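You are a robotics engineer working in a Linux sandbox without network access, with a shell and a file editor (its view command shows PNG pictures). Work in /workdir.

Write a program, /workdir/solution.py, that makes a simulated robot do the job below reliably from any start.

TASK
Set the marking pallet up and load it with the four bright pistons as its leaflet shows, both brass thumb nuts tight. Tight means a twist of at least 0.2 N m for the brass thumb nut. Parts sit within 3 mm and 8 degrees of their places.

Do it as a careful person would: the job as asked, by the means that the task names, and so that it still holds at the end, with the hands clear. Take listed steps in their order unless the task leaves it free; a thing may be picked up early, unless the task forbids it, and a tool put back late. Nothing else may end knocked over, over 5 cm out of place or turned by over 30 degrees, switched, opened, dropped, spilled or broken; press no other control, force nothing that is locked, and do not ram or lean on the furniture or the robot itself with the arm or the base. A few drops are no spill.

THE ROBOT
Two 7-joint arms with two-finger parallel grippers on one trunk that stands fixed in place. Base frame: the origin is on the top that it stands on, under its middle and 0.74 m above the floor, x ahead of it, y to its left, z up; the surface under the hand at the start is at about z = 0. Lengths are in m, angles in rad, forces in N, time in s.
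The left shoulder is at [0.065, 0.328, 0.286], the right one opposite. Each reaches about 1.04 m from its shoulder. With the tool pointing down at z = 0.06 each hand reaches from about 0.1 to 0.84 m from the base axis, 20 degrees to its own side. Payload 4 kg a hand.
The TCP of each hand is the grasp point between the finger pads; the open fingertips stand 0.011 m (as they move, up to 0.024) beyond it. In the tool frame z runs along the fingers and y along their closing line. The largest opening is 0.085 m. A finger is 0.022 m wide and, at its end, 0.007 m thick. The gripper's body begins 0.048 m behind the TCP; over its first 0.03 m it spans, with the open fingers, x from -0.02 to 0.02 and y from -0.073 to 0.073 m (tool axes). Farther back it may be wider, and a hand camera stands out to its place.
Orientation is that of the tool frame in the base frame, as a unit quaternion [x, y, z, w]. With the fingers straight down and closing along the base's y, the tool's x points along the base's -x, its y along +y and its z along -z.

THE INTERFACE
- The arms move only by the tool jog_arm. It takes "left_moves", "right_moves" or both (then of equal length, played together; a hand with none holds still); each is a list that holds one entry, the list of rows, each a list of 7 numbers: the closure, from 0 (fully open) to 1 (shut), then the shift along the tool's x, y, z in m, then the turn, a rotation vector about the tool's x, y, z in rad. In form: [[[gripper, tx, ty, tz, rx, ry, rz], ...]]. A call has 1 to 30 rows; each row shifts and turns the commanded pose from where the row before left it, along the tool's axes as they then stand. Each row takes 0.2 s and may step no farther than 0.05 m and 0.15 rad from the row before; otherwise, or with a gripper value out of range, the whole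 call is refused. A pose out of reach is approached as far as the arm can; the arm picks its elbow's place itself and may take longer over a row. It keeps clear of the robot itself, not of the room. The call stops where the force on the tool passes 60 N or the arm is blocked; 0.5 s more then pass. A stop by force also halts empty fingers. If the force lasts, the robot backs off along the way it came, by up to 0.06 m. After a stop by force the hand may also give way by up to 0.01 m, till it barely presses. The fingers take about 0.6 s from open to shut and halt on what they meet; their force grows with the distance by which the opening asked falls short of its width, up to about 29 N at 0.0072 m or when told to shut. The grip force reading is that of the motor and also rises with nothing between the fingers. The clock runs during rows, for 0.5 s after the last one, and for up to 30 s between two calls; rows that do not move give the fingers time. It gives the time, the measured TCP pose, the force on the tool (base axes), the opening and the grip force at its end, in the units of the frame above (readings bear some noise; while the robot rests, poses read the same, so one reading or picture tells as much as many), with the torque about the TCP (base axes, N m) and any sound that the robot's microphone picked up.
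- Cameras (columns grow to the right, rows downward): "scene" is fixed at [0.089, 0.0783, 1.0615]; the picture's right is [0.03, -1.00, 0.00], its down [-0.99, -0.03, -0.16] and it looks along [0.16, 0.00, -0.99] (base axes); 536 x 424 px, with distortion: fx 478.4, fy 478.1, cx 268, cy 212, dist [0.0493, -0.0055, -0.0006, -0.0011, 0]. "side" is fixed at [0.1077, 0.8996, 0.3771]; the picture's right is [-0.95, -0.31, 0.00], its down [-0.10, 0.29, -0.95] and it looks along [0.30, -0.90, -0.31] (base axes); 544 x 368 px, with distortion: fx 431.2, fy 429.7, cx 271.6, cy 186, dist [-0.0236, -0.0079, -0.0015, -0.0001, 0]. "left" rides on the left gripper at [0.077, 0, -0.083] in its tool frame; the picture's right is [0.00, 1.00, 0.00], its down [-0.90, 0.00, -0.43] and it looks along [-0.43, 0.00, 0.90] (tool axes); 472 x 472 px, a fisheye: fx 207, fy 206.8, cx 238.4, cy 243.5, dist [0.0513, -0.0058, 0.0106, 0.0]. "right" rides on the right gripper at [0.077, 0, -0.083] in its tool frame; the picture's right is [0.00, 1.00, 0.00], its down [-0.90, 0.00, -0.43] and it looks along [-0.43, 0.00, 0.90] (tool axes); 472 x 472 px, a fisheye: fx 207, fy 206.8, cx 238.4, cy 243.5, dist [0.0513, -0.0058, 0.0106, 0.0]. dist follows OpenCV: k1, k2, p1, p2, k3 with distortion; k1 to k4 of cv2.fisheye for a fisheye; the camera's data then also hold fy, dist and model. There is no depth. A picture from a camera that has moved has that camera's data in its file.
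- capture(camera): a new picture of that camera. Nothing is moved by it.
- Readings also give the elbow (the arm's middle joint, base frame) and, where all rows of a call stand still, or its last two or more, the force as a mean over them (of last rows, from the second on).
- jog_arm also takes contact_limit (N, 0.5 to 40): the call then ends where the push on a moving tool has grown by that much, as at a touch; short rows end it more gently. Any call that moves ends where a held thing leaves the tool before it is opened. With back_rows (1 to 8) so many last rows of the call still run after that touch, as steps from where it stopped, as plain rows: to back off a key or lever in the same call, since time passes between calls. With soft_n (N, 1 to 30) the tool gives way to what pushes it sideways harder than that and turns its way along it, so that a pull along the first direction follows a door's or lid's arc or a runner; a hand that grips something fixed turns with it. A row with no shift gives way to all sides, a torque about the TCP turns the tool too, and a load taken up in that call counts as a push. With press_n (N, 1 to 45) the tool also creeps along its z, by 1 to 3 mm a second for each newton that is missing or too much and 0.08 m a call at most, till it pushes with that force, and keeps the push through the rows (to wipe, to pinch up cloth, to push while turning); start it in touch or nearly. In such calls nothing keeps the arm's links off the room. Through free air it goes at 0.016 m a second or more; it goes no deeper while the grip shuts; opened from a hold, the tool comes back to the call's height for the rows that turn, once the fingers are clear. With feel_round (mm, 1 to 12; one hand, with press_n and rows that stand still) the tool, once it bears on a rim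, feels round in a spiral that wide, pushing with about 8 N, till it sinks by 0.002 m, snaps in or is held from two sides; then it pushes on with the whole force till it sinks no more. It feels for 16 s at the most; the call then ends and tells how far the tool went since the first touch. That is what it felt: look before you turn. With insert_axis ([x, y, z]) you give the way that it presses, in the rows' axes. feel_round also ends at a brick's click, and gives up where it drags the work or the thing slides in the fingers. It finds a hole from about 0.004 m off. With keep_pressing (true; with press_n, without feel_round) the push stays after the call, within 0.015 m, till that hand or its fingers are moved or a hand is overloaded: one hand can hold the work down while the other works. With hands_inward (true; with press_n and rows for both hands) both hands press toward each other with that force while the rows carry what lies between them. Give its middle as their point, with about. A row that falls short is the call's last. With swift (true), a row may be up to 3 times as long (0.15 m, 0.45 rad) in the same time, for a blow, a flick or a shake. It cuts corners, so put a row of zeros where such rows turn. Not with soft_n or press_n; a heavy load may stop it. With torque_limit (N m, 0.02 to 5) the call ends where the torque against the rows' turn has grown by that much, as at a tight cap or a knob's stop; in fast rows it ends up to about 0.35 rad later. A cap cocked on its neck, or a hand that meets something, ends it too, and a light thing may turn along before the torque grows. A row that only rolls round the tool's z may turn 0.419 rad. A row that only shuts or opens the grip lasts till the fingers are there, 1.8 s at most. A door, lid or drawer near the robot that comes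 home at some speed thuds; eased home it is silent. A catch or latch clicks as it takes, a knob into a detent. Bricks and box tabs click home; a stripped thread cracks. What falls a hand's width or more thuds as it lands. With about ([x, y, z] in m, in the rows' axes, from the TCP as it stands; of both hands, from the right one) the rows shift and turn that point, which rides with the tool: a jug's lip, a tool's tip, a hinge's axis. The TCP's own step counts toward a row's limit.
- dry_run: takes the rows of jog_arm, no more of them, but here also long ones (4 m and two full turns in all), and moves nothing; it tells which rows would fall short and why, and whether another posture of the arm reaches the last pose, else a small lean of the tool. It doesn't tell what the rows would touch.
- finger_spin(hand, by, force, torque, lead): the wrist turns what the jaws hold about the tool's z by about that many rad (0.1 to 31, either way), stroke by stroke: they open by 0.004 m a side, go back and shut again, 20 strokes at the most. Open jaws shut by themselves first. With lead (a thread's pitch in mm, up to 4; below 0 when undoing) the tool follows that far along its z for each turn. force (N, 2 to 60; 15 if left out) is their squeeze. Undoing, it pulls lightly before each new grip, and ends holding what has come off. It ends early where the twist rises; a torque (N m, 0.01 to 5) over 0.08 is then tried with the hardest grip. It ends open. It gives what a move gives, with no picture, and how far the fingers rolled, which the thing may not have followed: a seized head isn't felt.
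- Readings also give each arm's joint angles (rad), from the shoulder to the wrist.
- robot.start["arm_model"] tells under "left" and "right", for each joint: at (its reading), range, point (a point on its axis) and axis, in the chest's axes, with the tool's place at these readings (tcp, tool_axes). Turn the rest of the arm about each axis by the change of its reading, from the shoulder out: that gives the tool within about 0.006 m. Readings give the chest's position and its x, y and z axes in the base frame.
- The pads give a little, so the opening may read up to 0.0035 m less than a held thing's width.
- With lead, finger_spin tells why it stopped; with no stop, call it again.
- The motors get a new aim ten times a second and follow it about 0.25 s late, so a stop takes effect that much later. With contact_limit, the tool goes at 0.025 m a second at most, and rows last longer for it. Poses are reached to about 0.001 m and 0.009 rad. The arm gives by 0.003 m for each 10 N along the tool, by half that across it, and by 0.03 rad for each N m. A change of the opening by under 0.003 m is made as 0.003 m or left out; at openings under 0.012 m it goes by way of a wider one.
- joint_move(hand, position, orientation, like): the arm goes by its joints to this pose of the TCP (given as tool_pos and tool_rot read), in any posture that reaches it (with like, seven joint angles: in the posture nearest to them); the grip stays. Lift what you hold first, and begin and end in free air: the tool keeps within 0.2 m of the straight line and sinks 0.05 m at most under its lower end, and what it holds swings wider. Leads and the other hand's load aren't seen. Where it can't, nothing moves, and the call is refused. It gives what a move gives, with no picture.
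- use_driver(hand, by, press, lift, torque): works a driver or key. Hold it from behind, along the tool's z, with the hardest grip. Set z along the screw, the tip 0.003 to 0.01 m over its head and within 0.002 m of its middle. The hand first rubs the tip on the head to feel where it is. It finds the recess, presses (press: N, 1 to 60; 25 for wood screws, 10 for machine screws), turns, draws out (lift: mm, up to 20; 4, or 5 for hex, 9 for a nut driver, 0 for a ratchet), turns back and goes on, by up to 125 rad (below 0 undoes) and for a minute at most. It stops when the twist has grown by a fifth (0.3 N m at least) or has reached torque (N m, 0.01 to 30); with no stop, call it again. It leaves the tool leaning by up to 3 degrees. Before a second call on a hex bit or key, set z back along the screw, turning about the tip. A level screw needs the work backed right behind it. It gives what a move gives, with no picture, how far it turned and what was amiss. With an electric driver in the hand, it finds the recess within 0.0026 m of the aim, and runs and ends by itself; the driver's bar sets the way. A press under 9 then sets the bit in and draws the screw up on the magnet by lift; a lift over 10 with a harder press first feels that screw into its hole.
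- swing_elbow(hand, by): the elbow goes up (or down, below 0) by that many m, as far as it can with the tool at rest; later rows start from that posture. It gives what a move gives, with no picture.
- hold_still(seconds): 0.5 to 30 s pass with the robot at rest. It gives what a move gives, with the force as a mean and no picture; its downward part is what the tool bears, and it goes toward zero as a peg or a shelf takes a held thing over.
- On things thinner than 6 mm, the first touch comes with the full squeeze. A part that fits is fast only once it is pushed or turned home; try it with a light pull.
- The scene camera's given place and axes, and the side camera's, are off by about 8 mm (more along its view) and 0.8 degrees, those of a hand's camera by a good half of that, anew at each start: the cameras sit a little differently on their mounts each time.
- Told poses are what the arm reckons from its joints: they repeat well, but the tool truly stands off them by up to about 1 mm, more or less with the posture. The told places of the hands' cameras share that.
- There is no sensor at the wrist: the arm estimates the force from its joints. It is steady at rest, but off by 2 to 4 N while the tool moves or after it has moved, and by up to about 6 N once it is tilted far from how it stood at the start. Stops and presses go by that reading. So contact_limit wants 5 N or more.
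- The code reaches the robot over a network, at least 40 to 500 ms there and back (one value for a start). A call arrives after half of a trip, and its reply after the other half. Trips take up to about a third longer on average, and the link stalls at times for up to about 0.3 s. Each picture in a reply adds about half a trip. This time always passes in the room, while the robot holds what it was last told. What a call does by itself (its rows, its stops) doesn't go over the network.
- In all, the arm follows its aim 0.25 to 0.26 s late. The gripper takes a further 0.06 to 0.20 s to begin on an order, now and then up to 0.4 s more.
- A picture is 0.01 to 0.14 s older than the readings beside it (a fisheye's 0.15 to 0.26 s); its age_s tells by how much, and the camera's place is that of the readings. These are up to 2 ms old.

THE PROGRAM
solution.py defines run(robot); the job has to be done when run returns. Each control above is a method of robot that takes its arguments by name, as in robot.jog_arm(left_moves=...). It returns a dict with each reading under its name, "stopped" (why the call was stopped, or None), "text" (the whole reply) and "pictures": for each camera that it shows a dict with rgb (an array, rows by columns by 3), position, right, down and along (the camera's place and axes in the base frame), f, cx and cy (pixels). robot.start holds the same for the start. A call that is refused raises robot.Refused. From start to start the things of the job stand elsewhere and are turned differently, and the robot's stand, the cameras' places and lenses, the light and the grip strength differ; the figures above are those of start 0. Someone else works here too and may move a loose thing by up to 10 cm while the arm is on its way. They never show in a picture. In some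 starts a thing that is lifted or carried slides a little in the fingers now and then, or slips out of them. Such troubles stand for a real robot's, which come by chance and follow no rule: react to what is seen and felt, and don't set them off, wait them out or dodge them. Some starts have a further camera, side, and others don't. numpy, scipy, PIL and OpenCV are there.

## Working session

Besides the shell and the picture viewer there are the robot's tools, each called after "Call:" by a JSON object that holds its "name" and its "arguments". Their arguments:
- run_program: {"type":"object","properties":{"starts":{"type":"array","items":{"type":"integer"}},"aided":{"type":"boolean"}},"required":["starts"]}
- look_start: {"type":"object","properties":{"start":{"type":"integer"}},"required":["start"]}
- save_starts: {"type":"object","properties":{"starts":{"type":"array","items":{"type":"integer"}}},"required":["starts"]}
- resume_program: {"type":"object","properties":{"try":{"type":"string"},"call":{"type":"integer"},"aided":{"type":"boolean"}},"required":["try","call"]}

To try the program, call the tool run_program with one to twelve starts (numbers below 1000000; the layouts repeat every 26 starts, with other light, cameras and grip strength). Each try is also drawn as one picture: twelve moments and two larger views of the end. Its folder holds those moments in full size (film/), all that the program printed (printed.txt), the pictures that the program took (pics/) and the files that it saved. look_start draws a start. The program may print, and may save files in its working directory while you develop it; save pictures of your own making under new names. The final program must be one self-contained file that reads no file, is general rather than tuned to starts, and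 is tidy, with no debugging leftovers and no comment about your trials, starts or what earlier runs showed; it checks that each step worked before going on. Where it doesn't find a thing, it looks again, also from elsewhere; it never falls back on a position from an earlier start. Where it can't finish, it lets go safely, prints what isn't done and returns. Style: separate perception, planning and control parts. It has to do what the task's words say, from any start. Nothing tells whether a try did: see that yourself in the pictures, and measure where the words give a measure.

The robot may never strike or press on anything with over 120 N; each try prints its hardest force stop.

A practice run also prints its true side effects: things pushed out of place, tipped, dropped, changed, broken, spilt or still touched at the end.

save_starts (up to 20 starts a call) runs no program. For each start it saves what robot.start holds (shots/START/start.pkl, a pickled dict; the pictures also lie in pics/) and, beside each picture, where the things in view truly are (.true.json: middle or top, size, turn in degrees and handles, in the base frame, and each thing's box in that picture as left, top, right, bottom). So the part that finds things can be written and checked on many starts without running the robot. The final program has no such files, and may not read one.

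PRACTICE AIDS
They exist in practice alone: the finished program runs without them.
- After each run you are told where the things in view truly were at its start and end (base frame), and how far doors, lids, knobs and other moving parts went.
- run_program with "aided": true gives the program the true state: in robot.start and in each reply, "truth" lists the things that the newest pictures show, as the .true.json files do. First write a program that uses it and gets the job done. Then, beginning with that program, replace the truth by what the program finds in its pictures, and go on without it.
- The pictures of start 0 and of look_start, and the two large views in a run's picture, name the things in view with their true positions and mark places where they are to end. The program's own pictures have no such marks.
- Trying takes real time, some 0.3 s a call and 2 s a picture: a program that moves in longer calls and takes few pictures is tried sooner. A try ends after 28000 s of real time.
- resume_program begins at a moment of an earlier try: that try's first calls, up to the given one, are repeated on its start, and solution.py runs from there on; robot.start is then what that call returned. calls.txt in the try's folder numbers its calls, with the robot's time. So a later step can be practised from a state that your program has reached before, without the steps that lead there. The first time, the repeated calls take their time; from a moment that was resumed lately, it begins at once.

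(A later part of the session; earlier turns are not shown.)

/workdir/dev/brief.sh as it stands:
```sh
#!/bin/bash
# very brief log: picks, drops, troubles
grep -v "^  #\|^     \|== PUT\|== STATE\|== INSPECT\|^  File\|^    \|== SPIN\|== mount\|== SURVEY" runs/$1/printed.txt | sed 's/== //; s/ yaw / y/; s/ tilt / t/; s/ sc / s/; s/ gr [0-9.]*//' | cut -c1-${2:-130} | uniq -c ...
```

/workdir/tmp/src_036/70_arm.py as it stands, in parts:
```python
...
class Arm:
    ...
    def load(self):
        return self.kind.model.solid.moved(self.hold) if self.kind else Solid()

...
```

```bash
cd /workdir && sed -n 1068,1112p runs/036_start105/printed.txt | cut -c1-150; cat src/56_ground.py; grep -n "def vantage" -A32 src/65_planner.py
```

```text
  #960 r joint  [ 439.1 -689.6  111.5] e F[-1.8  1.9 -0.1] op 84.7 t 1934 
  #961 r jog_a  [ 438.9 -689.7  111.5] e[ 0.1 -0.3 -0. ] F[-1.8  1.9 -0.1] op 84.7 t 1935 
  #962 capture
     - blue spigot (505.5 -730.4 23.1) yaw 87.5 tilt 61.0 sc 0.56 gr 1.84 L
     focus blue spigot (505.5 -730.4 23.1) yaw 87.5 tilt 61.0 sc 0.56 gr 1.84 L d [0. 0. 0.] r [0. 0. 0.]
  #963 r joint  [ 407.3 -746.4  112.9] e F[15.9 29.5 10.9] op 82.1 t 1938 
  #964 r jog_a {'contact_limit': 12} [ 402.3 -746.5  113.2] e[ 11.5  16.2 -23.8] F[-2.4  3.7  2.8] op 84.7 t 1940 stopped in row 4 (right hand): TOUCH
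  #965 r joint  [ 401.4 -746.9  113.4] e F[ 7.3 28.8 14.9] op 83.6 t 1940 
  #966 r jog_a {'contact_limit': 12} [ 400.  -746.6  114.6] e[  9.2  16.1 -22.4] F[-1.9  3.8  3. ] op 84.7 t 1942 stopped in row 4 (right hand): TOUCH
  #967 r joint  [ 399.3 -747.1  113.8] e F[ 4.5 31.  17. ] op 84.0 t 1943 
  #968 r jog_a {'contact_limit': 12} [ 397.9 -747.   115.1] e[  7.1  15.7 -21.9] F[-1.6  3.7  0.6] op 84.7 t 1944 stopped in row 4 (right hand): TOUCH
  #969 r joint  [ 400.9 -746.1  113.2] e F[-0.4  2.6  0.3] op 84.7 t 1946 stops so far: 1 | stopped (right hand): the arm was blocked (hand on somethi
  #970 r jog_a {'contact_limit': 12} [ 402.5 -745.1  143.4] e[1.6 1.  0.2] F[-1.4  1.5 -1.3] op 84.7 t 1948 stops so far: 1
  #971 r joint  [ 411.  -749.1  135.5] e F[-0.7  1.3  2.5] op 85.1 t 1949 stops so far: 2 | stopped (right hand): the arm was blocked (hand on somethi
  #972 r jog_a {'contact_limit': 12} [ 410.4 -749.   164. ] e[-0.6  0.1 -1.5] F[ 0.   2.7 -1.4] op 84.7 t 1951 stops so far: 2
  #973 r joint  [ 440.3 -790.5  138.4] e F[-1.7  3.9  4.9] op 85.5 t 1953 stops so far: 3 | stopped (right hand): the arm was blocked (hand on somethi
  #974 r jog_a {'contact_limit': 12} [ 440.  -791.4  167.1] e[-0.3 -0.9 -1.3] F[-2.2  1.  -0.6] op 84.7 t 1955 stops so far: 3
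  #975 r joint  [ 511.7 -259.   202.8] e F[-0.6  0.2  0.9] op 84.7 t 1959 stops so far: 3
  #976 r joint  [156.8 -80.4 186.6] e F[-0.6  2.5  0.4] op 84.7 t 1963 stops so far: 3
  #977 r jog_a  [157.1 -80.3 186.6] e[ 0.1 -0.3 -0.4] F[-0.6  2.5  0.5] op 84.7 t 1964 stops so far: 3
  #978 capture
  #979 r joint  [ 235.8 -156.2  186.8] e F[-1.8  2.3 -0.1] op 84.7 t 1975 stops so far: 3
  #980 r jog_a  [ 235.7 -156.1  186.8] e[ 0.1 -0.5 -0.2] F[-1.7  2.4  0.1] op 84.7 t 1976 stops so far: 3
  #981 capture
  #982 r joint  [ 82.6  89.8 160.5] e F[1.7 1.5 0.5] op 84.7 t 1987 stops so far: 3
  #983 r jog_a  [ 82.6  89.8 160.6] e[-0.2 -0.2 -0.1] F[1.5 1.5 0.5] op 84.7 t 1988 stops so far: 3
  #984 capture
  #985 r joint  [  15.6 -115.4  191.4] e F[-1.   2.9  0. ] op 84.7 t 1990 stops so far: 3
  #986 r joint  [  -0.7 -189.4   56.7] e F[-0.6  2.4  0.5] op 84.7 t 1993 stops so far: 3
  #987 r jog_a  [  -0.6 -189.2   56.8] e[-0.3  0.1 -0. ] F[-0.6  2.7  1.1] op 84.7 t 1994 stops so far: 3
  #988 capture
  #989 r joint  [ 151.6 -204.3   88.6] e F[-0.4  1.6 -0.1] op 84.7 t 1999 stops so far: 3
  #990 r joint  [ 221.6 -335.3  129. ] e F[-1.5  2.6  0.6] op 84.7 t 2004 stops so far: 3
  #991 r joint  [ 159.9 -479.6  103.3] e F[-1.9  2.1 -0.2] op 84.7 t 2008 stops so far: 3
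  #992 r joint  [   2.3 -522.2   84.4] e F[-0.4  2.1  0.1] op 84.7 t 2013 stops so far: 3
  #993 r jog_a  [   2.5 -522.3   84.4] e[-0.2 -0.   0.3] F[-0.4  2.   0.1] op 84.7 t 2014 stops so far: 3
  #994 capture
  #995 r joint  [   6.4 -651.9   83.9] e F[-1.4  2.8  1.9] op 84.7 t 2017 stops so far: 3
  #996 r jog_a  [   6.5 -652.    84. ] e[ 0.1 -0.2 -0.1] F[-1.3  2.6  2. ] op 84.7 t 2018 stops so far: 3
  #997 capture
  #998 r joint  [ 305.4 -382.2  113.3] e F[ -7.4 -31.2  -5.7] op 85.5 t 2024 stops so far: 3
  #999 r jog_a {'contact_limit': 12} [ 305.5 -382.7  113. ] e[ -3.7 -12.  -31.7] F[ 0.3 -2.  -2.9] op 85.1 t 2025 stops so far: 3 | stopped in row 3 (
  #1000 r joint  [ 295.7 -382.   111.2] e F[-1.1 -1.7 -2.4] op 85.1 t 2027 stops so far: 4, the hardest at 67 N | stopped (right hand): the force on t
  #1001 r jog_a {'contact_limit': 12} [ 296.4 -381.1  142.2] e[0.7 0.9 1. ] F[-0.5  1.4 -0.5] op 84.7 t 2029 stops so far: 4, the hardest at 67 N
  #1002 r joint  [  78.  -121.7  160.9] e F[0.4 1.5 0.2] op 84.7 t 2034 stops so far: 4, the hardest at 67 N
class Ground:
    """Where the bench has been seen bare, where it still was when last seen, and where something unknown stands."""

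    PITCH, LEVELS = 0.01, np.array([0.004, 0.025, 0.05, 0.08])

    def __init__(self):
        x, y = np.arange(-0.04, 0.75, self.PITCH), np.arange(-0.6, 1.15, self.PITCH)
        self.cells = np.stack(np.meshgrid(x, y, self.LEVELS, indexing="ij"), axis=-1)
        self.spots = self.cells[:, :, 0] * [1, 1, 0]
        self.bare = np.zeros(self.cells.shape[:3], bool)
        self.filled = np.zeros(self.cells.shape[:3], int)
        self.vacant, self.searched = np.zeros((2,) + self.cells.shape[:2], bool)

    def note(self, view, known):
        """Wood frees all that lies before it; anything else that isn't known may fill it."""
        explained = view.covered_by(known.grown(4 * MM))
        wood = cv2.blur(view.layer("wood"), (3, 3))
        pixels = view.project(self.cells)
        usable = (view.sample(view.unblocked(), pixels) > 0.99) & (view.pixel_size(self.cells) < 2.6 * MM)
        usable &= unit(view.eye - self.cells)[..., 2] > 0.35
        wooden = usable & (view.sample(wood, pixels) > 0.5)
        strange = usable & (view.sample(np.maximum(wood, explained), pixels) < 0.2)
        self.bare |= wooden
        self.filled += strange
        self.vacant = (self.vacant | wooden[..., 0]) & ~strange[..., 0]
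        inner = cv2.erode(view.unblocked(), np.ones((41, 41)), borderValue=0)
        near = usable[..., 1] & (view.pixel_size(self.spots) < 1.9 * MM) & (view.sample(inner, pixels[..., 1, :]) > 0.99)
        near[near] = known.entry(view.eye, self.cells[..., 1, :][near]) > 0.9
        self.searched |= near

    def clutter(self, bench_end, known):
        """Upright blocks round the things that were seen but are none of the known ones."""
        solid = (self.filled > 0) & ~self.bare
        foot = solid[..., 0] & (self.spots[..., 1] < bench_end - 0.03) & (self.spots[..., 0] > 0.02)
        foot[foot] = known.distance(self.cells[..., 0, :][foot]) > 0.02
        foot = ndimage.binary_opening(foot, np.ones((2, 2)))
        heights = np.append(0, self.LEVELS + 0.02)[np.cumprod(solid, axis=-1).sum(axis=-1)] * foot
        blocks = []
        for i, j in np.unique(np.argwhere(foot) // 4, axis=0) * 4:
            tile = np.s_[i:i + 4, j:j + 4]
            points = self.spots[tile][foot[tile]]
            low, high = points.min(axis=0) - self.PITCH / 2, points.max(axis=0) + self.PITCH / 2
            high[2] = np.percentile(heights[tile][foot[tile]], 75)
            blocks.append(piece((low + high) / 2, (high - low) / 2))
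        return joined(blocks)

    def bare_spots(self):
        """The spots amid bare bench, and which of them still were so when last seen."""
        bare, vacant = (ndimage.binary_erosion(cells, iterations=3) for cells in (self.bare[..., 0], self.vacant))
        return self.spots[bare], vacant[bare]

    def next_search(self, wanted, near):
        """The middle of the best patch that is wanted and not yet searched; it then counts as searched."""
        unseen = ndimage.gaussian_filter((wanted & ~self.searched).astype(float), 0.06 / self.PITCH)
        if unseen.max() < 0.05:
            return None
        worth = unseen * np.exp(-norm(self.spots - near) / 0.15) * (unseen >= 0.05)
        spot = self.spots[np.unravel_index(np.argmax(worth), worth.shape)]
        self.searched |= norm(self.spots - spot) < 0.08
        return spot
305:    def vantage(self, point, distance, yaw=None, pitch=0.0, bearing=(0.0, 0.0)):
306-        """A posture that shows a point, near a wished yaw and pitch of the tool and at a bearing in its x and y."""
307-        yaws, pitches, scales = (v.ravel() for v in np.meshgrid(
308-            YAWS, np.radians([0, -15, 15, -30, 30, -45, 45]), [1, 1.3]))
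309-        matrices = turn(Z, yaws) @ turn(Y, pitches) @ TOOL_DOWN
310-        eyes = point - matrices @ unit([*np.tan(bearing), 1]) * (distance * scales)[:, None]
311-        tools = pose(eyes - matrices @ HAND_CAMERA, matrices)
312-        wishes = 6 * (pitches - pitch) ** 2 + 3 * (scales - 1) + (0 if yaw is None else 2 * wrap(yaws - yaw) ** 2)
313-        wishes += 20 * np.maximum(0, self.space.chain.shoulder[0] + 0.08 - tools[:, 0, 3])
314-        wishes[self.space.hand_room(tools, hand_balls(FULL_OPENING, 0.014)) < ROUTE_MARGIN] = np.inf
315-        order = [i for i in np.argsort(wishes) if np.isfinite(wishes[i])
316-                 and self.space.solid.entry(eyes[i], point) > 1 - 0.07 / distance]
317-        for chunk in np.array_split(order, len(order) // 48 + 1):
318-            if len(chunk):
319-                costs, postures = self.space.postures(tools[chunk])
320-                costs += wishes[chunk] + 0.8 * travel(postures, self.posture)
321-                if np.isfinite(costs.min()):
322-                    return postures[np.argmin(costs)]
323-        return None
324-
325-
326-def rest_posture(chain, solid):
327-    """A posture that holds an arm high and out to its own side."""
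328-    bearings = math.copysign(1, chain.shoulder[1]) * np.radians([50, 35, 65, 20, 0])
329-    postures = (RAISED + [(bearing, lean, 0, 0, 0, 0, 0) for lean in (0, 0.2) for bearing in bearings]) * chain.sense
330-    room = Space(chain, solid).room(postures, hand_balls(FULL_OPENING, 0.014))
331-    return postures[np.argmax(np.minimum(room, 0.025))]
332-
333-
334-def spare_spots(scene, part, chains, stand):
335-    """Free places on the bench, within easy reach, where a part can be stood to be gripped anew."""
336-    cells, vacant = scene.ground.bare_spots()
337-    things = scene.obstacles(part)[1:]
```

View /workdir/runs/036_start105/film.png

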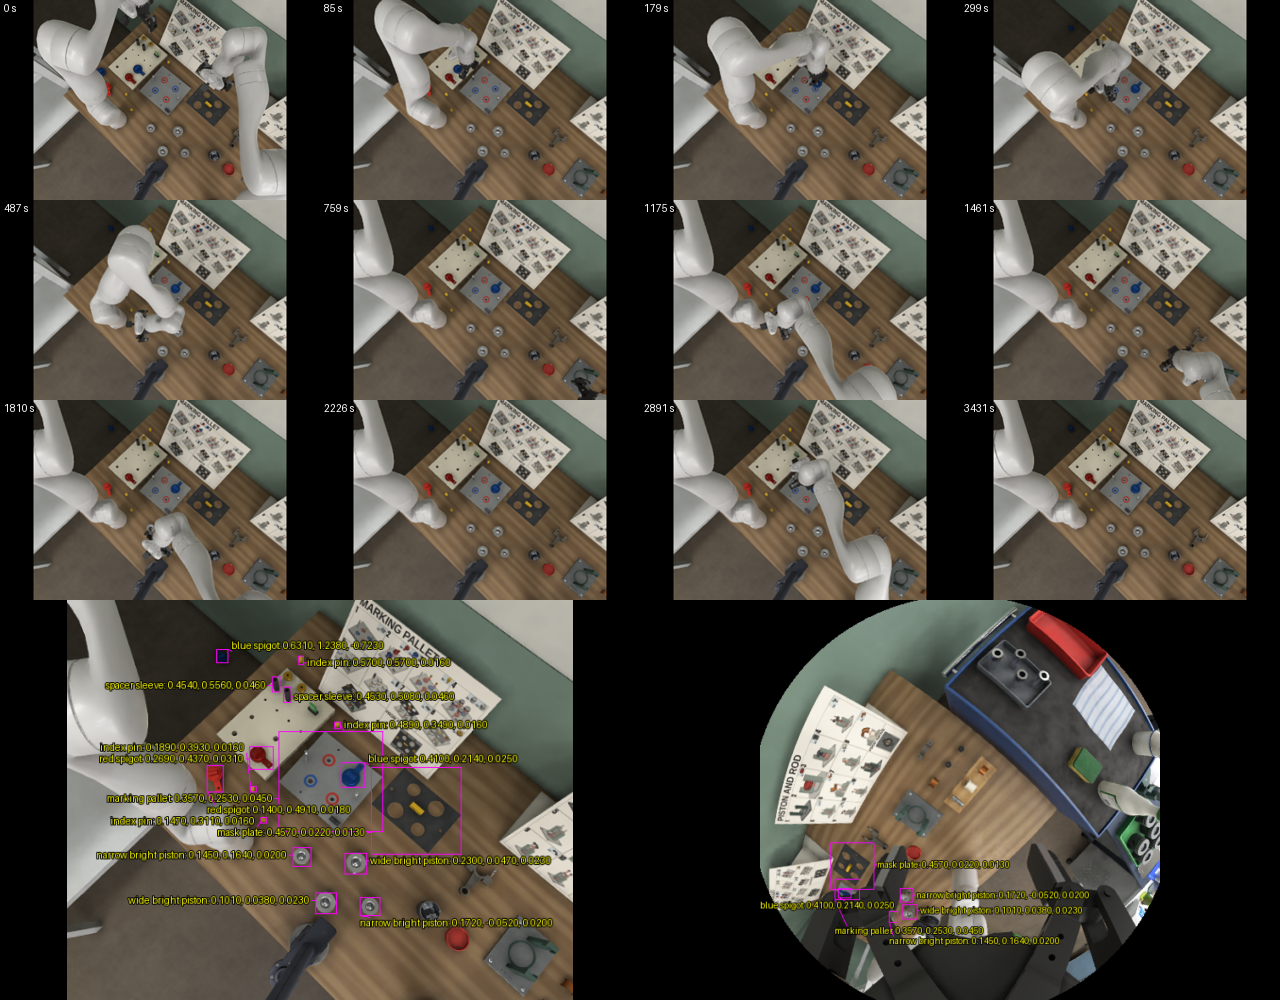

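```bash
cd /workdir && bash dev/brief.sh 036_start111 150 | head -30; python3 - <<'EOF'
import json,glob,pickle,numpy as np
for s in range(26):
    T={}
    for f in glob.glob('shots/%d/pics/*.true.json'%s):
        d=json.load(open(f)); 
        for t in (d if isinstance(d,list) else d.get('things',d)):
            p=t.get('middle') or t.get('top'); T[(t['name'],tuple(np.round(p,3)))]=p
    own=[p for (n,_),p in T.items() if any(k in n for k in('spigot','index pin','bright','mask','sleeve'))]
    pal=[p for (n,_),p in T.items() if 'pallet' in n][0]
    print(s,'pallet %.2f %.2f'%tuple(pal[:2]),'own y rel %.2f..%.2f'%(min(p[1] for p in own)-pal[1],max(p[1] for p in own)-pal[1]), sorted({n for n,_ in T if not any(k in n for k in('spigot','index pin','bright','mask','sleeve','pallet'))}))
EOF
for r in runs/03[0456]_start*; do python3 - $r <<'EOF'
import sys,pickle,glob
f=sorted(glob.glob(sys.argv[1]+'/state_*.pkl'))[0]; s=pickle.load(open(f,'rb'))['scene']; print('%s end-pallet %.2f'%(sys.argv[1][5:],s['bench_end']-s['pallet'][1,3]),end='; ')
EOF
done
```

```text
PICK blue spigot (274.3 263.0 20.0) y0.4 t0.0 s0.88 S left cost 1.0 pitch 8 grip 0 goal 2.0s
DROP blue spigot (280.4 256.5 124.8) y-0.1 t4.3
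the blue spigot slipped out of the fingers
PICK blue spigot (274.4 246.7 30.0) y-0.7 t0.0 s0.93 S left cost 0.9 pitch 8 grip 0 goal 0.2s
PICK blue spigot (61.0 211.2 10.1) y-83.7 t0.7 s0.83 L left cost 3.3 pitch 30 grip 0 goal 1.1s
DROP blue spigot (96.4 190.9 112.3) y-87.8 t4.0
the blue spigot slipped out of the fingers
PICK blue spigot (75.0 60.5 17.1) y-29.1 t39.7 s0.51 L right cost 3.4 pitch 8 grip 0 goal 3.3s
the blue spigot is not where it was seen
PICK blue spigot (74.9 60.1 17.1) y-28.6 t39.7 s0.51 L right cost 3.1 pitch 8 grip 0 goal 2.5s
the blue spigot is not where it was seen
PICK blue spigot (74.6 60.3 17.0) y-28.5 t39.5 s0.52 L right cost 4.6 pitch 30 grip 0 goal 3.2s
the fingers met something on their way to the blue spigot
PICK blue spigot (73.8 57.5 32.9) y-67.2 t121.6 s0.56 L right cost 16.2 pitch 90 grip 7 STAGE60 32.2s
the blue spigot is not where it was seen
PICK blue spigot (73.3 56.6 26.7) y-50.8 t121.6 s0.78 L right cost 16.8 pitch 90 grip 4 STAGE60 14.2s
PICK blue spigot (464.9 -325.9 11.1) y42.5 t13.0 s0.81 L right cost 1.1 pitch 0 grip 0 goal 0.4s
PICK red spigot (244.4 406.9 13.1) y80.2 t35.9 s0.92 L left cost 1.7 pitch 8 grip 0 goal 2.6s
DROP red spigot (241.4 398.5 106.6) y82.5 t37.0
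the red spigot slipped out of the fingers
PICK red spigot (47.0 106.6 10.9) y-118.9 t11.8 s0.83 L left cost 2.0 pitch 8 grip 0 goal 1.6s
PICK red spigot (206.1 -452.2 11.0) y22.9 t14.0 s0.52 L right cost 1.3 pitch 0 grip 0 goal 1.5s
the red spigot is not where it was seen
PICK red spigot (201.8 -453.3 15.7) y65.5 t19.3 s0.56 L right cost 1.8 pitch 0 grip 0 goal 1.3s
the red spigot is not where it was seen
PICK red spigot (200.8 -452.0 10.9) y62.7 t11.6 s0.66 L right cost 2.5 pitch 8 grip 0 goal 3.1s
the red spigot is not where it was seen
PICK red spigot (199.6 -449.1 11.1) y17.1 t14.4 s0.64 L right cost 2.8 pitch 8 grip 0 goal 2.5s
the red spigot is not where it was seen
PICK red spigot (203.0 -458.0 12.6) y65.6 t20.0 s0.55 L right cost 2.0 pitch 8 grip 0 goal 1.7s
030_start62 end-pallet 0.40; 030_start63 end-pallet 0.39; 030_start64 end-pallet 0.40; 030_start66 end-pallet 0.39; 030_start67 end-pallet 0.40; 034_start100 end-pallet 0.39; 034_start75 end-pallet 0.40; 034_start76 end-pallet 0.38; 034_start82 end-pallet 0.38; 034_start99 end-pallet 0.39; 035_start108 end-pallet 0.39; 035_start86 end-pallet 0.39; 035_start87 end-pallet 0.39; 035_start90 end-pallet 0.40; 035_start93 end-pallet 0.41; 036_start104 end-pallet 0.39; 036_start105 end-pallet 0.40; 036_start107 end-pallet 0.41; 036_start111 end-pallet 0.38; 036_start117 end-pallet 0.39; Traceback (most recent call last):
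  File "<stdin>", line 7, in <module>
    return _wrapfunc(a, 'round', decimals=decimals, out=out)
    return _wrapit(obj, method, *args, **kwds)
    result = getattr(arr, method)(*args, **kwds)
TypeError: unsupported operand type(s) for *: 'NoneType' and 'float'
```

```bash
cd /workdir && python3 - <<'EOF'
import json,glob,pickle,numpy as np
for s in range(26):
    T={}
    for f in glob.glob('shots/%d/pics/*.true.json'%s):
        d=json.load(open(f)); 
        for t in (d if isinstance(d,list) else d.get('things',d)):
            p=[v for k,v in t.items() if k in('middle','top','position','center','centre') or 'middle' in k]
            if s==0 and not T: print(t)
            if p: T[(t['name'],tuple(np.round(p[0],3)))]=p[0]
    if not T: continue
    own=[p for (n,_),p in T.items() if any(k in n for k in('spigot','index pin','bright','mask','sleeve'))]
    pal=[p for (n,_),p in T.items() if 'pallet' in n][0]
    print(s,'pallet %.2f %.2f'%tuple(pal[:2]),'own y rel %.2f..%.2f'%(min(p[1] for p in own)-pal[1],max(p[1] for p in own)-pal[1]))
EOF
sed -n '/DROP red spigot/,/PICK/p' runs/036_start111/printed.txt | head -30 | cut -c1-150
```

```text
{'name': 'marking pallet', 'centre': [0.34, 0.066, 0.045], 'size': [0.212, 0.2, 0.09], 'yaw': -91.0, 'tilt': 0, 'foot_top_z': [0.0, 0.09], 'box': [230, 177, 348, 256]}
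0 pallet 0.34 0.07 own y rel -0.33..0.37
1 pallet 0.36 0.25 own y rel -0.30..0.34
2 pallet 0.29 0.51 own y rel -0.30..0.39
3 pallet 0.28 0.60 own y rel -0.32..0.36
4 pallet 0.36 0.27 own y rel -0.34..0.37
5 pallet 0.30 0.21 own y rel -0.32..0.36
6 pallet 0.24 0.46 own y rel -0.31..0.37
7 pallet 0.29 0.07 own y rel -0.28..0.36
8 pallet 0.35 0.37 own y rel -0.31..0.35
9 pallet 0.25 0.56 own y rel -0.29..0.36
10 pallet 0.38 0.35 own y rel -0.33..0.38
11 pallet 0.34 0.26 own y rel -0.32..0.31
12 pallet 0.31 0.30 own y rel -0.28..0.36
13 pallet 0.29 0.61 own y rel -0.31..0.36
14 pallet 0.34 0.57 own y rel -0.36..0.37
15 pallet 0.41 0.35 own y rel -0.32..0.37
16 pallet 0.35 0.15 own y rel -0.30..0.33
17 pallet 0.35 0.06 own y rel -0.33..0.37
18 pallet 0.34 0.06 own y rel -0.24..0.36
19 pallet 0.34 0.36 own y rel -0.24..0.36
20 pallet 0.36 0.06 own y rel -0.30..0.34
21 pallet 0.30 0.52 own y rel -0.28..0.32
22 pallet 0.39 0.07 own y rel -0.31..0.36
23 pallet 0.36 0.06 own y rel -0.28..0.38
24 pallet 0.32 0.62 own y rel -0.35..0.35
25 pallet 0.34 0.31 own y rel -0.23..0.46
== DROP red spigot (241.4 398.5 106.6) yaw 82.5 tilt 37.0
  #602 l jog_a  [242.2 422.3 143.3] e[-0.1 -0.6 -0.7] F[0.2 0.7 0.1] op 18.9 t 1657 heard: thud
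  #603 l jog_a  [242.1 422.3 143.3] e[-0.2 -0.6 -0.7] F[0.2 0.7 0.1] op 0.0 t 1658 
the red spigot slipped out of the fingers
== STATE 603 red spigot
  #604 l joint  [319.2 421.8 137.4] e F[-1.1 -0.4 -0.6] op 0.0 t 1667 
  #605 l jog_a  [319.1 421.8 137.2] e[ 0.  -0.5  0.2] F[-1.2 -0.4 -0.6] op 85.1 t 1669 
  #606 capture
  #607 l joint  [323.2 330.1 187.5] e F[ 0.4  0.4 -0.5] op 85.1 t 1679 
  #608 l jog_a  [323.1 330.1 187.4] e[0.1 0.1 0.4] F[ 0.5  0.3 -0.5] op 85.1 t 1680 
  #609 capture
  #610 l joint  [236.6 311.5 161.3] e F[ 2.1  2.2 -0.6] op 85.1 t 1690 
  #611 l jog_a  [236.6 311.5 161.2] e[0.3 0.1 0.5] F[ 2.1  2.2 -0.5] op 85.1 t 1691 
  #612 capture
  #613 l joint  [136.5 451.2 160.2] e F[ 0.9  1.5 -0.6] op 85.1 t 1709 
  #614 l jog_a  [136.5 451.1 160.2] e[ 0.2 -0.3 -0.5] F[ 0.9  1.5 -0.5] op 85.1 t 1710 
  #615 capture
  #616 l joint  [496.3 390.  187.2] e F[-1.8  1.5  0.2] op 85.1 t 1722 
  #617 l jog_a  [496.1 390.1 187.2] e[0.5 0.2 0.2] F[-1.8  1.6  0.3] op 85.1 t 1723 
  #618 capture
  #619 l joint  [328.6 217.5 161.2] e F[ 1.6  0.6 -2.7] op 85.1 t 1728 
  #620 l joint  [128.2 210.1 123.3] e F[ 3.4 -0.4 -0.5] op 85.1 t 1732 
  #621 l jog_a  [128.4 210.  123.2] e[-0.3  0.1 -0.2] F[ 3.5 -0.4 -0.5] op 85.1 t 1733 
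  #622 capture
  #623 l joint  [390.4  74.2 187.2] e F[-0.1  0.9 -1.4] op 85.1 t 1739 
  #624 l jog_a  [390.3  74.3 187.1] e[ 0.4 -0.1  0.1] F[-0.1  0.8 -1.5] op 85.1 t 1740 
  #625 capture
  #626 l joint  [236.4 282.8 161. ] e F[ 2.4 -1.3 -1.3] op 85.1 t 1754 
  #627 l jog_a  [236.4 282.8 161. ] e[-0.4 -0.4  0.3] F[ 2.5 -1.3 -1.3] op 85.1 t 1755 
  #628 capture
```

```bash
cd /workdir && cat dev/slips.py | head -40; python3 dev/slips.py 20 2>&1 | tail -50 | cut -c1-200; grep -n "def least_lift" -B2 -A22 src/65_planner.py
```

```text
import glob,re,sys
for f in sorted(glob.glob('runs/0*/printed.txt')):
    if int(f[5:8])<int(sys.argv[1]): continue
    L=open(f).read().split('\n'); picks=0; out=[]; pick=''; t0=0
    for i,l in enumerate(L):
        if l.startswith('== PICK'): pick=l; drop=False; lifted=None
        if l.startswith('== DROP'): drop=True
        if l.startswith('== PUT') and lifted is None: picks+=1; lifted=1
        if 'slipped out' in l and not drop:
            k=[j for j in range(i,max(0,i-8),-1) if 'left the tool' in L[j]]
            m=re.match(r'== PICK (.*?) \(.*tilt (\S+).*pitch (\S+) grip (\d+)',pick)
            c=L[k[0]] if k else L[i-1]
            out.append('    %s t%s p%s g%s | %s'%(*(m.groups() if m else (pick[8:22],'?','?','?')),re.sub(r' e.*?t (\d+).*',r' t\1',c)[:70]))
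    print(f[5:-12],'carries',picks,'slips',len(out)); 
    if out: print('\n'.join(out))
    narrow piston t0.0 p15 g0 |   #506 l jog_a  [184.1  74.7 164.4] t1318
029_start52 carries 18 slips 0
029_start53 carries 18 slips 0
029_start55 carries 18 slips 0
029_start59 carries 20 slips 0
029_start60 carries 11 slips 1
    narrow piston t0.0 p8 g0 |   #300 l jog_a  [294.6 168.  111.4] t684
030_start62 carries 18 slips 2
    red spigot t10.8 p0 g0 |   #100 l jog_a  [334.6 732.8 111.6] t244
    mask plate t0.0 p0 g0 |   #402 l jog_a  [435.1  78.1  95. ] t897
030_start63 carries 18 slips 0
030_start64 carries 15 slips 0
030_start66 carries 18 slips 0
030_start67 carries 19 slips 0
031_start68 carries 18 slips 0
031_start69 carries 18 slips 0
031_start72 carries 20 slips 0
031_start73 carries 7 slips 0
031_start74 carries 24 slips 0
032_start73 carries 0 slips 0
033_start73 carries 0 slips 0
034_start100 carries 5 slips 1
    blue spigot t28.4 p50 g0 |   #54 l jog_a  [197.1 364.1 135.4] t152
034_start75 carries 19 slips 1
    spacer sleeve t0.0 p0 g0 |   #335 l joint  [404.9 228.6 169.6] t748
034_start76 carries 18 slips 0
034_start82 carries 26 slips 3
    index pin t0.0 p0 g0 |   #155 l joint  [447.  360.5 164.3] t425
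    index pin t93.9 p60 g0 |   #272 l joint  [554.  570.1 143.5] t782
    wide piston t0.0 p8 g0 |   #419 l joint  [192.8 -30.1 172.1] t1263
034_start99 carries 18 slips 0
035_start108 carries 15 slips 0
035_start86 carries 5 slips 2
    red spigot t11.9 p0 g0 |   #176 l joint  [361.5 706.1 174.6] t462
    red spigot t29.0 p15 g0 |   #337 l jog_a  [290.1 113.1 113.7] t896
035_start87 carries 2 slips 1
    blue spigot t0.0 p0 g0 |   #119 l joint  [292.1 616.4 169. ] t301
035_start90 carries 24 slips 1
    spacer sleeve t90.0 p50 g0 |   #1703 l joint  [439.9 311.5 262.3] t5678
035_start93 carries 18 slips 1
    wide piston t0.0 p15 g0 |   #538 l jog_a  [162.9 145.4 157.1] t1626
036_start104 carries 25 slips 3
    index pin t0.0 p0 g0 |   #502 r joint  [187.6 169.7 164.4] t1098
    key t99.6 p110 g2 |   #839 l joint  [529.3 336.9 149.7] t1885
    thumb nut t0.0 p0 g0 |   #1061 l jog_a  [471.6 372.3 150. ] t2454
036_start105 carries 1 slips 0
036_start107 carries 26 slips 1
    red spigot t28.5 p8 g0 |   #249 l jog_a  [253.1 882.6 136.2] t666
036_start111 carries 4 slips 0
036_start117 carries 22 slips 0
108-
109-
110:def least_lift(kind):
111-    return max(kind.entry + 0.008, 0.03)
112-
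113-
114-def carry_lift(kind, frame):
115-    """How far a part in this pose has to rise to be carried."""
116-    return max(CARRY_HEIGHT - apply(frame, kind.model.hull)[:, 2].min(), 0.04)
117-
118-
119-@dataclass
120-class Target:
121-    """Poses that all put a part at one of its places, or on the bench with the cost of going on from there."""
122-
123-    frames: np.ndarray
124-    goal: np.ndarray = None
125-    cost: float = 0.0
126-
127-    def shares_spot(self, other):
128-        return norm((self.frames[0] - other.frames[0])[:2, 3]) < 0.05
129-
130-    def tools(self, kind, holds):
131-        """The tool's poses for each hold; where a round part's turn doesn't matter, it isn't heeded."""
132-        if kind.is_round and (self.goal is None or not kind.symmetry):
```

```bash
cd /workdir && cat src/60_space.py && sed -n 136,304p src/65_planner.py
```

```text
# ======================================================================================
# Planning: free space, postures and routes
# ======================================================================================

SWIVELS = np.radians([0, -15, 15, -30, 30, -50, 50, -75, 75])
LEVERS = np.array([0.7, 0.7, 0.45, 0.55, 0.25, 0.33, 0.1])
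LINK_RADII = np.array([0.066] * 4 + [0.06] * 5 + [0.05] * 2)
RAISED = np.array([0, 0.1, 0, 1.15, 0, 1.75, 0])
ROUTE_MARGIN, SIGHT = 0.014, 0.03


@functools.lru_cache(maxsize=None)
def hand_balls(opening, grain):
    """The hand as balls, from the fingertips back, with the sharp corners that meet things first."""
    hand = hand_solid(opening)
    corners = [(x * PAD_WIDTH / 2, y * (opening / 2 + out), fingertip(opening), 0)
               for x in (-1, 1) for y in (-1, 1) for out in (0, 0.007)]
    corners += [np.array(corner) * MM for corner in (
        (37, 0, -86, 3), (89, 0, -79, 3), *((-53, y, z, 3) for y in (-14, 14) for z in (-84, -119)))]
    body = np.vstack([hand.balls(grain), fittings().balls(0.014), corners])
    return body[np.argsort(-body[:, 2])]


def travel(a, b):
    """About how far the arm's farthest points go between two postures."""
    return norm((a - b) * LEVERS)


class Space:
    """What one arm has to keep clear of, and the postures and routes that do."""

    def __init__(self, chain, solid):
        self.chain, self.solid = chain, solid

    def hand_room(self, tools, body):
        """The clearance of balls that ride on the tool, for each of its poses."""
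        room = np.full(tools.shape[:-2], SIGHT)
        for chunk in np.array_split(body, -(-len(body) // 48)):
            points = apply(tools, chunk[:, :3])
            near = self.solid.around(points, chunk[:, 3].max() + SIGHT)
            room = np.minimum(room, (near.distance(points) - chunk[:, 3]).min(axis=-1))
        return room

    def arm_room(self, q, body):
        """The clearance of the links from the room, and of the hand from the upper arm."""
        shoulder, elbow, wrist, tool = (v[..., None, :] if v.shape[-1] == 3 else v for v in self.chain.joints(q))
        back = apply(tool, [-0.17 * Z])
        points = np.concatenate([a + np.array(shares)[:, None] * (b - a) for a, b, shares in (
            (shoulder, elbow, (0.45, 0.63, 0.82, 1)), (elbow, wrist, (0.2, 0.4, 0.6, 0.8, 1)),
            (wrist, back, (0.5, 1)))], axis=-2)
        room = (self.solid.around(points, 0.1).distance(points) - LINK_RADII).min(axis=-1)
        hand, upper = apply(tool, body[:, :3]) - shoulder, elbow - shoulder
        share = np.clip(np.sum(hand * upper, axis=-1) / self.chain.upper ** 2, 0, 1)
        own = norm(hand - share[..., None] * upper) - body[:, 3] - LINK_RADII[0]
        return np.minimum(room, own.min(axis=-1))

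    def room(self, q, body):
        return np.minimum(self.arm_room(q, body), self.hand_room(self.chain.tool(q), body))

    def postures(self, tools, *onward):
        """For each pose the easiest posture and its cost, and those at poses that follow from it."""
        body = hand_balls(0.04, 0.02)
        found = np.zeros((1 + len(onward), len(tools), 7))
        costs = np.full(len(tools), np.inf)
        reach = norm(tools[:, :3, 3] - self.chain.hand * tools[:, :3, 2] - self.chain.shoulder)
        possible = (reach > 0.235) & (reach < self.chain.upper + self.chain.fore - 0.004)
        for swivel in SWIVELS:
            todo = np.nonzero(possible & (costs > swivel ** 2 + 0.25))[0]
            if not len(todo):
                break
            q, good = self.chain.solve(tools[todo], swivel)
            chain = [q]
            for goals in onward:
                there, miss = self.chain.refine(q, goals[todo], 4)
                good &= (miss < MM) & (np.abs(there - q).max(axis=-1) < 1.0)
                chain.append(there)
            chain = np.array(chain)
            slack = self.chain.slack(chain).min(axis=0)
            room = self.arm_room(chain, body).min(axis=0)
            cost = (swivel ** 2 + np.sum(ramp(slack, 0.25, 0.0) ** 2, axis=-1)
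                    + ramp(chain[..., 3].min(axis=0), 0.6, 0.1) + ramp(room, SIGHT, 0.0))
            better = good & (slack.min(axis=-1) > 0.04) & (room > 0.004) & (cost < costs[todo])
            costs[todo[better]], found[:, todo[better]] = cost[better], chain[:, better]
        return costs, *found

    def route(self, start, goal, body):
        """Postures between which straight moves of the joints are free, or None."""
        ends = np.array([start, goal])
        end_room = self.room(ends, body)

        def is_free(q):
            away = np.stack([travel(q, end) for end in ends], axis=-1)
            return self.room(q, body) > np.minimum(ROUTE_MARGIN, (end_room - 2 * MM + 0.05 * away).min(axis=-1))

        nodes, verdicts = ends, {}
        for vias in self.detours(ends):
            vias = vias[(self.chain.slack(vias).min(axis=-1) > 0.05) & is_free(vias)]
            nodes = np.vstack([nodes, vias[:40]])
            lengths = travel(nodes[:, None], nodes) + 0.05
            for edge, free in verdicts.items():
                lengths[edge] = lengths[edge[::-1]] = lengths[edge] if free else np.inf
            for _ in range(80):
                reached, previous = dijkstra(lengths, indices=1, return_predecessors=True)
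                if np.isinf(reached[0]):
                    break
                path = [0]
                while path[-1] != 1:
                    path.append(int(previous[path[-1]]))
                for edge in zip(path, path[1:]):
                    if edge not in verdicts:
                        a, b = nodes[list(edge)]
                        steps = np.linspace(a, b, 3 + int(np.abs(a - b) @ LEVERS / 0.025))
                        verdicts[edge] = verdicts[edge[::-1]] = is_free(steps).all()
                    if not verdicts[edge]:
                        lengths[edge] = lengths[edge[::-1]] = np.inf
                        break
                else:
                    return nodes[path[1:]]
        return None

    def detours(self, ends):
        """Ever wilder postures to pass through: the straight way lifted, then drawn in, then any."""
        line = np.linspace(*ends, 5)
        tools = self.chain.tool(line)
        yield np.vstack([self.chain.refine(line, shifted(tools, lift * Z))[0] for lift in (0.03, 0.07, 0.13, 0.22)])
        yield np.vstack([line + share * (RAISED - line) * [0, 1, 1, 1, 1, 1, 0] for share in (0.4, 0.7, 1)])
        chance = np.random.default_rng(0)
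        for spread in (0.25, 0.5, 0.8, 1.1):
            yield ends[0] + chance.random((120, 1)) * (ends[1] - ends[0]) + chance.normal(0, spread, (120, 7))


def place_target(kind, pallet, goal):
    yaws = np.arange(kind.symmetry) * 2 * np.pi / kind.symmetry if kind.symmetry else YAWS
    return Target(pallet @ goal @ pose(matrix=turn(Z, yaws)), goal)


def stances(part):
    """The turns in which a part may be put on the bench: ever less upright, and at last as it lies.

    A spigot tips upright most gently with its tab up, but is reached most easily on the side where it lies.
    """
    kind, tilt, lying = part.kind, tilt_of(part.frame), part.frame[:3, :3]
    tilts = [0] + [lower for lower in (TIPPING, 90) if lower in kind.falls and (lower < 90 or tilt > 2)]
    turns = [turn(Y if kind.is_round else -X, math.radians(lower)) for lower in tilts]
    if kind in SPIGOTS and part.fallen:
        turns.append(turn(unit(np.cross(Z, lying[2])), -math.radians(TIPPING)))
    return turns + [turn(Y, tilt) if kind.is_round else lying]


def bench_targets(kind, spots, tipped):
    """The different ways of putting a part, turned like this, at some spots of the bench.

    A lying pin is let go just over the bench, for it lies too low for leaning fingers.
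    """
    if kind.is_round and abs(tipped[2, 2]) > 0.99:
        ways = [turn(Z, YAWS) @ tipped]
    else:
        twins = turn(Z, YAWS[::12] if kind.symmetry != 1 else YAWS[:1])
        ways = [turn(Z, yaw) @ tipped @ twins for yaw in YAWS[:24 // kind.symmetry if tipped[2, 2] == 1 else 24:3]]
    height = -(kind.model.hull @ tipped[2]).min() + 0.006 * (kind is PIN and abs(tipped[2, 2]) < 0.1)
    return [Target(pose(spot + height * Z - turns @ kind.model.middle * [1, 1, 0], turns), cost=UNTRIED)
            for spot in spots for turns in ways]


@dataclass
class Station:
    """A pose of the tool at a part, the posture from which it gets there, and the part in the tool's axes."""

    tool: np.ndarray
    entry: np.ndarray
    cost: float
    target: Target
    grip: Grip
    hold: np.ndarray


class Planner:
    """Chooses how one arm takes, puts and views things."""

    def __init__(self, chain, solid, posture):
        self.space, self.posture = Space(chain, solid), posture

    def stations(self, width, tools, entries, *onward):
        """Costs of working at these poses, and the postures at their entries."""
        costs, postures = np.full(len(tools), np.inf), np.zeros((len(tools), 7))
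        body, tilts = hand_balls(width + PLAY, 0), tilt_of(tools)
        lowest = apply(tools, body[body[:, 3] > 0.01, :3])[..., 2].min(axis=-1)
        todo = np.nonzero((lowest > 0.01) & (tilts > LEVELLEST))[0]
        room = self.space.hand_room(tools[todo], body) if len(todo) else np.zeros(0)
        todo, room = todo[room > LEAST_ROOM], room[room > LEAST_ROOM]
        if len(todo):
            cost, _, postures[todo], *_ = self.space.postures(*(poses[todo] for poses in (tools, entries, *onward)))
            todo, room, cost = (values[np.isfinite(cost)] for values in (todo, room, cost))
        if len(todo):
            ends = np.array([poses[todo] for poses in (entries, *onward)])
            free = self.space.hand_room(ends, hand_balls(width + PLAY, 0.012)).min(axis=0)
            for share in (0.15, 0.35, 0.65):
                room = np.minimum(room, self.space.hand_room(ends + (1 - share) * (tools[todo] - ends), body).min(axis=0))
            cost += lean_cost(np.pi - tilts[todo]) + ramp(room, 0.008, 0) + ramp(free, SIGHT, 0)
            costs[todo] = np.where((free > 0) & (room > LEAST_ROOM), cost, np.inf)
        return costs, postures

    def drops(self, kind, grip, holds, targets):
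        """For each hold and each pose of some targets: the cost, the tool's pose, the entry and the target."""
        tools = np.concatenate([target.tools(kind, holds) for target in targets], axis=1)
        owners = [target for target in targets for _ in target.frames]
        lifts = np.concatenate([[carry_lift(kind, t.frames[0]) * Z] * len(t.frames) for t in targets])
        costs, postures = self.stations(grip.width, tools.reshape(-1, 4, 4), shifted(tools, lifts).reshape(-1, 4, 4))
        costs = costs.reshape(tools.shape[:2]) + [target.cost for target in owners]
        return costs, tools, postures.reshape(*costs.shape, 7), owners

    def placing(self, kind, grip, hold, targets, shunned=()):
        """The best way to put a part, held in this pose of the tool's axes, at one of some targets."""
        (costs,), (tools,), (postures,), owners = self.drops(kind, grip, hold[None], targets)
        costs += 0.5 * travel(postures, self.posture) + aversion(tools, shunned)
        i = np.argmin(costs)
        return Station(tools[i], postures[i], costs[i], owners[i], grip, hold) if np.isfinite(costs[i]) else None

    def grasps_for(self, part, targets):
        """The best two grasps of each grip and pitch with which a part can be put at one of some targets."""
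        kind = part.kind
        spins = pose(matrix=turn(Z, YAWS[:1] if not kind.symmetry else YAWS[:12] if kind.is_round else YAWS[::12]))

        def serves(grasp):
            return np.isfinite(self.drops(kind, grasp.grip, inverse(spins @ grasp.tool), targets)[0]).any()

        return [list(itertools.islice(filter(serves, grasps[:5]), 2)) for grasps in reachable_grasps(part)]

    def picking(self, part, targets, grasps, shunned=(), limit=np.inf):
        """The best way to take a part so that it can then be put at one of some targets."""
        kind, best = part.kind, None
        ways_in = {grip: approaches(part, grip) for grip in kind.grips}
        tilts = tilt_of(np.array([part.frame] + [target.frames[0] for target in targets]))
        options = []
        for grasp in itertools.chain(*grasps):
            leans = np.abs(np.pi - tilt_of(grasp.tool) - tilts)
            leaning = np.where(leans < np.pi - LEVELLEST + 0.25, lean_cost(leans), np.inf)
            options.append((grasp.cost + leaning[0] + leaning[1:] + [t.cost + 0.3 for t in targets], grasp))
        for least, grasp in sorted(options, key=lambda option: option[0].min()):
            hopeful = list(itertools.compress(targets, least < limit))
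            if not hopeful:
                break
            spins, skews, extra = ways_in[grasp.grip]
            tools = part.frame @ skews @ spins @ grasp.tool
            costs, postures = self.stations(grasp.grip.width, tools, tools @ pose(-HOVER * Z),
                                            shifted(tools, least_lift(kind) * Z))
            costs += grasp.cost + extra + 0.3 * travel(postures, self.posture) + 3 * tools[:, 2, 1] ** 2
            costs += aversion(tools, shunned) + shallowness(part, grasp.grip, tools)
            usable = [i for i in np.argsort(costs)[:48 // len(hopeful[0].frames)] if costs[i] < limit]
            if usable:
                holds = inverse(spins[usable] @ grasp.tool)
                totals, _, ends, owners = self.drops(kind, grasp.grip, holds, hopeful)
                totals += costs[usable, None] + 0.3 * travel(postures[usable, None], ends)
                i, j = np.unravel_index(np.argmin(totals), totals.shape)
                if totals[i, j] < limit:
                    limit = totals[i, j]
                    best = Station(tools[usable[i]], postures[usable[i]], limit, owners[j], grasp.grip, holds[i])
        return best

    def squeezing(self, part, shunned):
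        """The best pose from which to shut the fingers on a part at any angle, just over what it lies on."""
        hull, found = apply(part.frame, part.kind.model.hull) - part.middle, []
        leans, asides = (v.ravel() for v in np.meshgrid(np.radians(range(-45, 46, 15)), range(-12, 13, 4)))
        heights = hull[:, 2].min() + 2 * MM + np.abs(np.sin(leans)) * PAD_WIDTH / 2
        for heading in turn(Z, np.radians(np.arange(0, 360, 7.5))):
            across, matrices = hull @ heading[:, 1], heading @ turn(Y, leans) @ TOOL_DOWN
            width, fingers = 0.002 * math.ceil(np.ptp(across) / 0.002), matrices[..., 2]
            tips = np.stack(np.broadcast_arrays(asides * MM, across.min() + width / 2, heights), axis=-1) @ heading.T
            tools = pose(part.middle + tips + 0.016 * fingers * [1, 1, 0] - fingertip(0.01) * fingers, matrices)
            if width + PLAY < FULL_OPENING:
                costs, postures = self.stations(width, tools, tools @ pose(-HOVER * Z))
                costs += 0.02 * asides ** 2 + 0.3 * travel(postures, self.posture) + aversion(tools, shunned)
                i = np.argmin(costs)
                found.append(Station(tools[i], postures[i], costs[i], None, Grip(part.frame, width, 0, 0), None))
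        return min((s for s in found if np.isfinite(s.cost)), key=lambda station: station.cost, default=None)

    def spinning(self, seat):
        """The best pose from which to spin a nut down to its seat: the most upright one."""
        grasp = min(itertools.chain(*grasps_of(NUT)), key=lambda grasp: grasp.cost - tilt_of(grasp.tool))
        rim = pose(grasp.grip.centre)
        for lean in np.radians([0, 2, 4, 6, 8, 11]):
            leans = turn(Z, YAWS[::3]) @ turn(X, lean) @ turn(Z, -YAWS[::3]) if lean else np.eye(3)[None]
            turns = pose(matrix=leans[:, None] @ turn(Z, YAWS[::2])).reshape(-1, 4, 4)
            tools = seat @ rim @ turns @ inverse(rim) @ grasp.tool
            costs, postures = self.stations(NUT.width, tools, shifted(tools, 0.05 * Z))
            costs += 20 * lean + travel(postures, self.posture)
            if np.isfinite(costs.min()):
                i = np.argmin(costs)
                return Station(tools[i], postures[i], costs[i], None, grasp.grip, inverse(tools[i]) @ seat)
        return None

    def widest_opening(self, width, tool):
        """How far the fingers can be opened round a part without meeting its neighbours."""
        for play in (0.026, 0.02, 0.014):
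            if self.space.hand_room(tool, hand_balls(width + play, 0)) > 0.004:
                return width + play
        return width + PLAY
```

```bash
cd /workdir && python3 - <<'EOF'
import pickle,glob,numpy as np
for r in sorted(glob.glob('runs/03[0456]_start*')):
    fs=sorted(glob.glob(r+'/state_*.pkl'),key=lambda f:int(f.split('_')[-1][:-4]))
    for f in (fs[0],fs[-1]):
        s=pickle.load(open(f,'rb')); c=s['clutter']; py=s['scene']['pallet'][1,3]
        C,H=c['centre'],c['half']; top=C[:,2]+H[:,2]
        sat=C[top>0.085]
        near=sat[sat[:,1]-py>-0.5]
        print(r[5:],f[-8:-4],'n',len(C),'sat',len(sat),'near',[(int(p[0]*100),int((p[1]-py)*100)) for p in near][:14])
EOF
```

```text
030_start62 _023 n 10 sat 1 near [(73, 29)]
030_start62 _487 n 30 sat 1 near [(73, 28)]
030_start63 _029 n 19 sat 8 near [(25, -41), (63, 20), (65, 20), (65, 22), (69, 20), (69, 22), (73, 20), (73, 23)]
030_start63 _467 n 55 sat 4 near [(25, -41), (73, 20), (73, 23), (73, 27)]
030_start64 _027 n 15 sat 3 near [(58, 24), (69, 31), (69, 34)]
030_start64 _653 n 62 sat 26 near [(67, -43), (67, -42), (69, -44), (69, -40), (69, -36), (70, -32), (70, -28), (70, -24), (70, -21), (70, 23), (70, 27), (70, 31), (70, 35), (73, -44)]
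030_start66 _030 n 26 sat 3 near [(28, -47), (73, 32), (73, 35)]
030_start66 _485 n 35 sat 2 near [(73, 25), (73, 28)]
030_start67 _037 n 17 sat 2 near [(10, -42), (28, -41)]
030_start67 _661 n 25 sat 2 near [(28, -41), (73, -31)]
034_start100 _024 n 16 sat 3 near [(70, 29), (73, 30), (73, 34)]
034_start100 _436 n 18 sat 3 near [(70, 29), (73, 30), (73, 34)]
034_start75 _026 n 17 sat 4 near [(14, -38), (71, 30), (73, 32), (73, 35)]
034_start75 _471 n 37 sat 3 near [(13, -40), (16, -43), (17, -40)]
034_start76 _026 n 22 sat 4 near [(67, 27), (69, 27), (69, 31), (69, 34)]
034_start76 _474 n 41 sat 7 near [(24, -43), (67, 28), (69, 27), (69, 31), (70, 34), (73, 31), (73, 34)]
034_start82 _026 n 13 sat 3 near [(73, 23), (73, 26), (73, 29)]
034_start82 _699 n 44 sat 0 near []
034_start99 _027 n 17 sat 1 near [(69, 33)]
034_start99 _490 n 41 sat 2 near [(69, 33), (73, 33)]
035_start108 _044 n 21 sat 4 near [(73, -41), (73, 23), (73, 26), (73, 29)]
035_start108 _331 n 21 sat 4 near [(73, -41), (73, 23), (73, 26), (73, 29)]
035_start86 _026 n 3 sat 0 near []
035_start86 _893 n 41 sat 2 near [(73, -42), (73, -40)]
035_start87 _029 n 13 sat 3 near [(26, -46), (26, -42), (73, 31)]
035_start87 _550 n 49 sat 3 near [(73, -42), (73, -40)]
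035_start90 _023 n 7 sat 1 near [(69, 34)]
035_start90 2100 n 63 sat 22 near [(70, -44), (70, -41), (70, -37), (70, -33), (70, -29), (70, -25), (70, -21), (70, 23), (70, 26), (70, 30), (70, 34), (73, -45), (73, -41), (73, -37)]
035_start93 _039 n 31 sat 5 near [(5, -40), (12, -41), (12, -37), (25, -41), (28, -41)]
035_start93 1059 n 38 sat 4 near [(73, -41)]
036_start104 _033 n 7 sat 1 near [(73, 31)]
036_start104 1473 n 26 sat 7 near [(73, -43), (73, -41)]
036_start105 _029 n 12 sat 5 near [(28, -40), (69, 25), (73, 25), (73, 28), (73, 31)]
036_start105 1702 n 34 sat 1 near [(73, 25)]
036_start107 _023 n 20 sat 5 near [(21, -42), (21, -39), (67, 32), (69, 33), (69, 36)]
036_start107 _871 n 68 sat 14 near [(67, -41), (67, -39), (67, 32), (69, -42), (69, -38), (69, 29), (69, 33), (70, 36), (73, 33), (73, 36)]
036_start111 _026 n 5 sat 2 near [(69, 30), (68, 33)]
036_start111 1767 n 45 sat 20 near [(69, -45), (69, -41), (70, -37), (70, -33), (70, -29), (70, -25), (70, 22), (70, 26), (70, 30), (70, 33), (73, -45), (73, -41), (73, -37), (73, -33)]
036_start117 _026 n 21 sat 2 near [(69, 32), (70, 35)]
036_start117 _763 n 32 sat 5 near [(70, 28), (70, 32), (70, 35), (73, 32), (73, 35)]
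```

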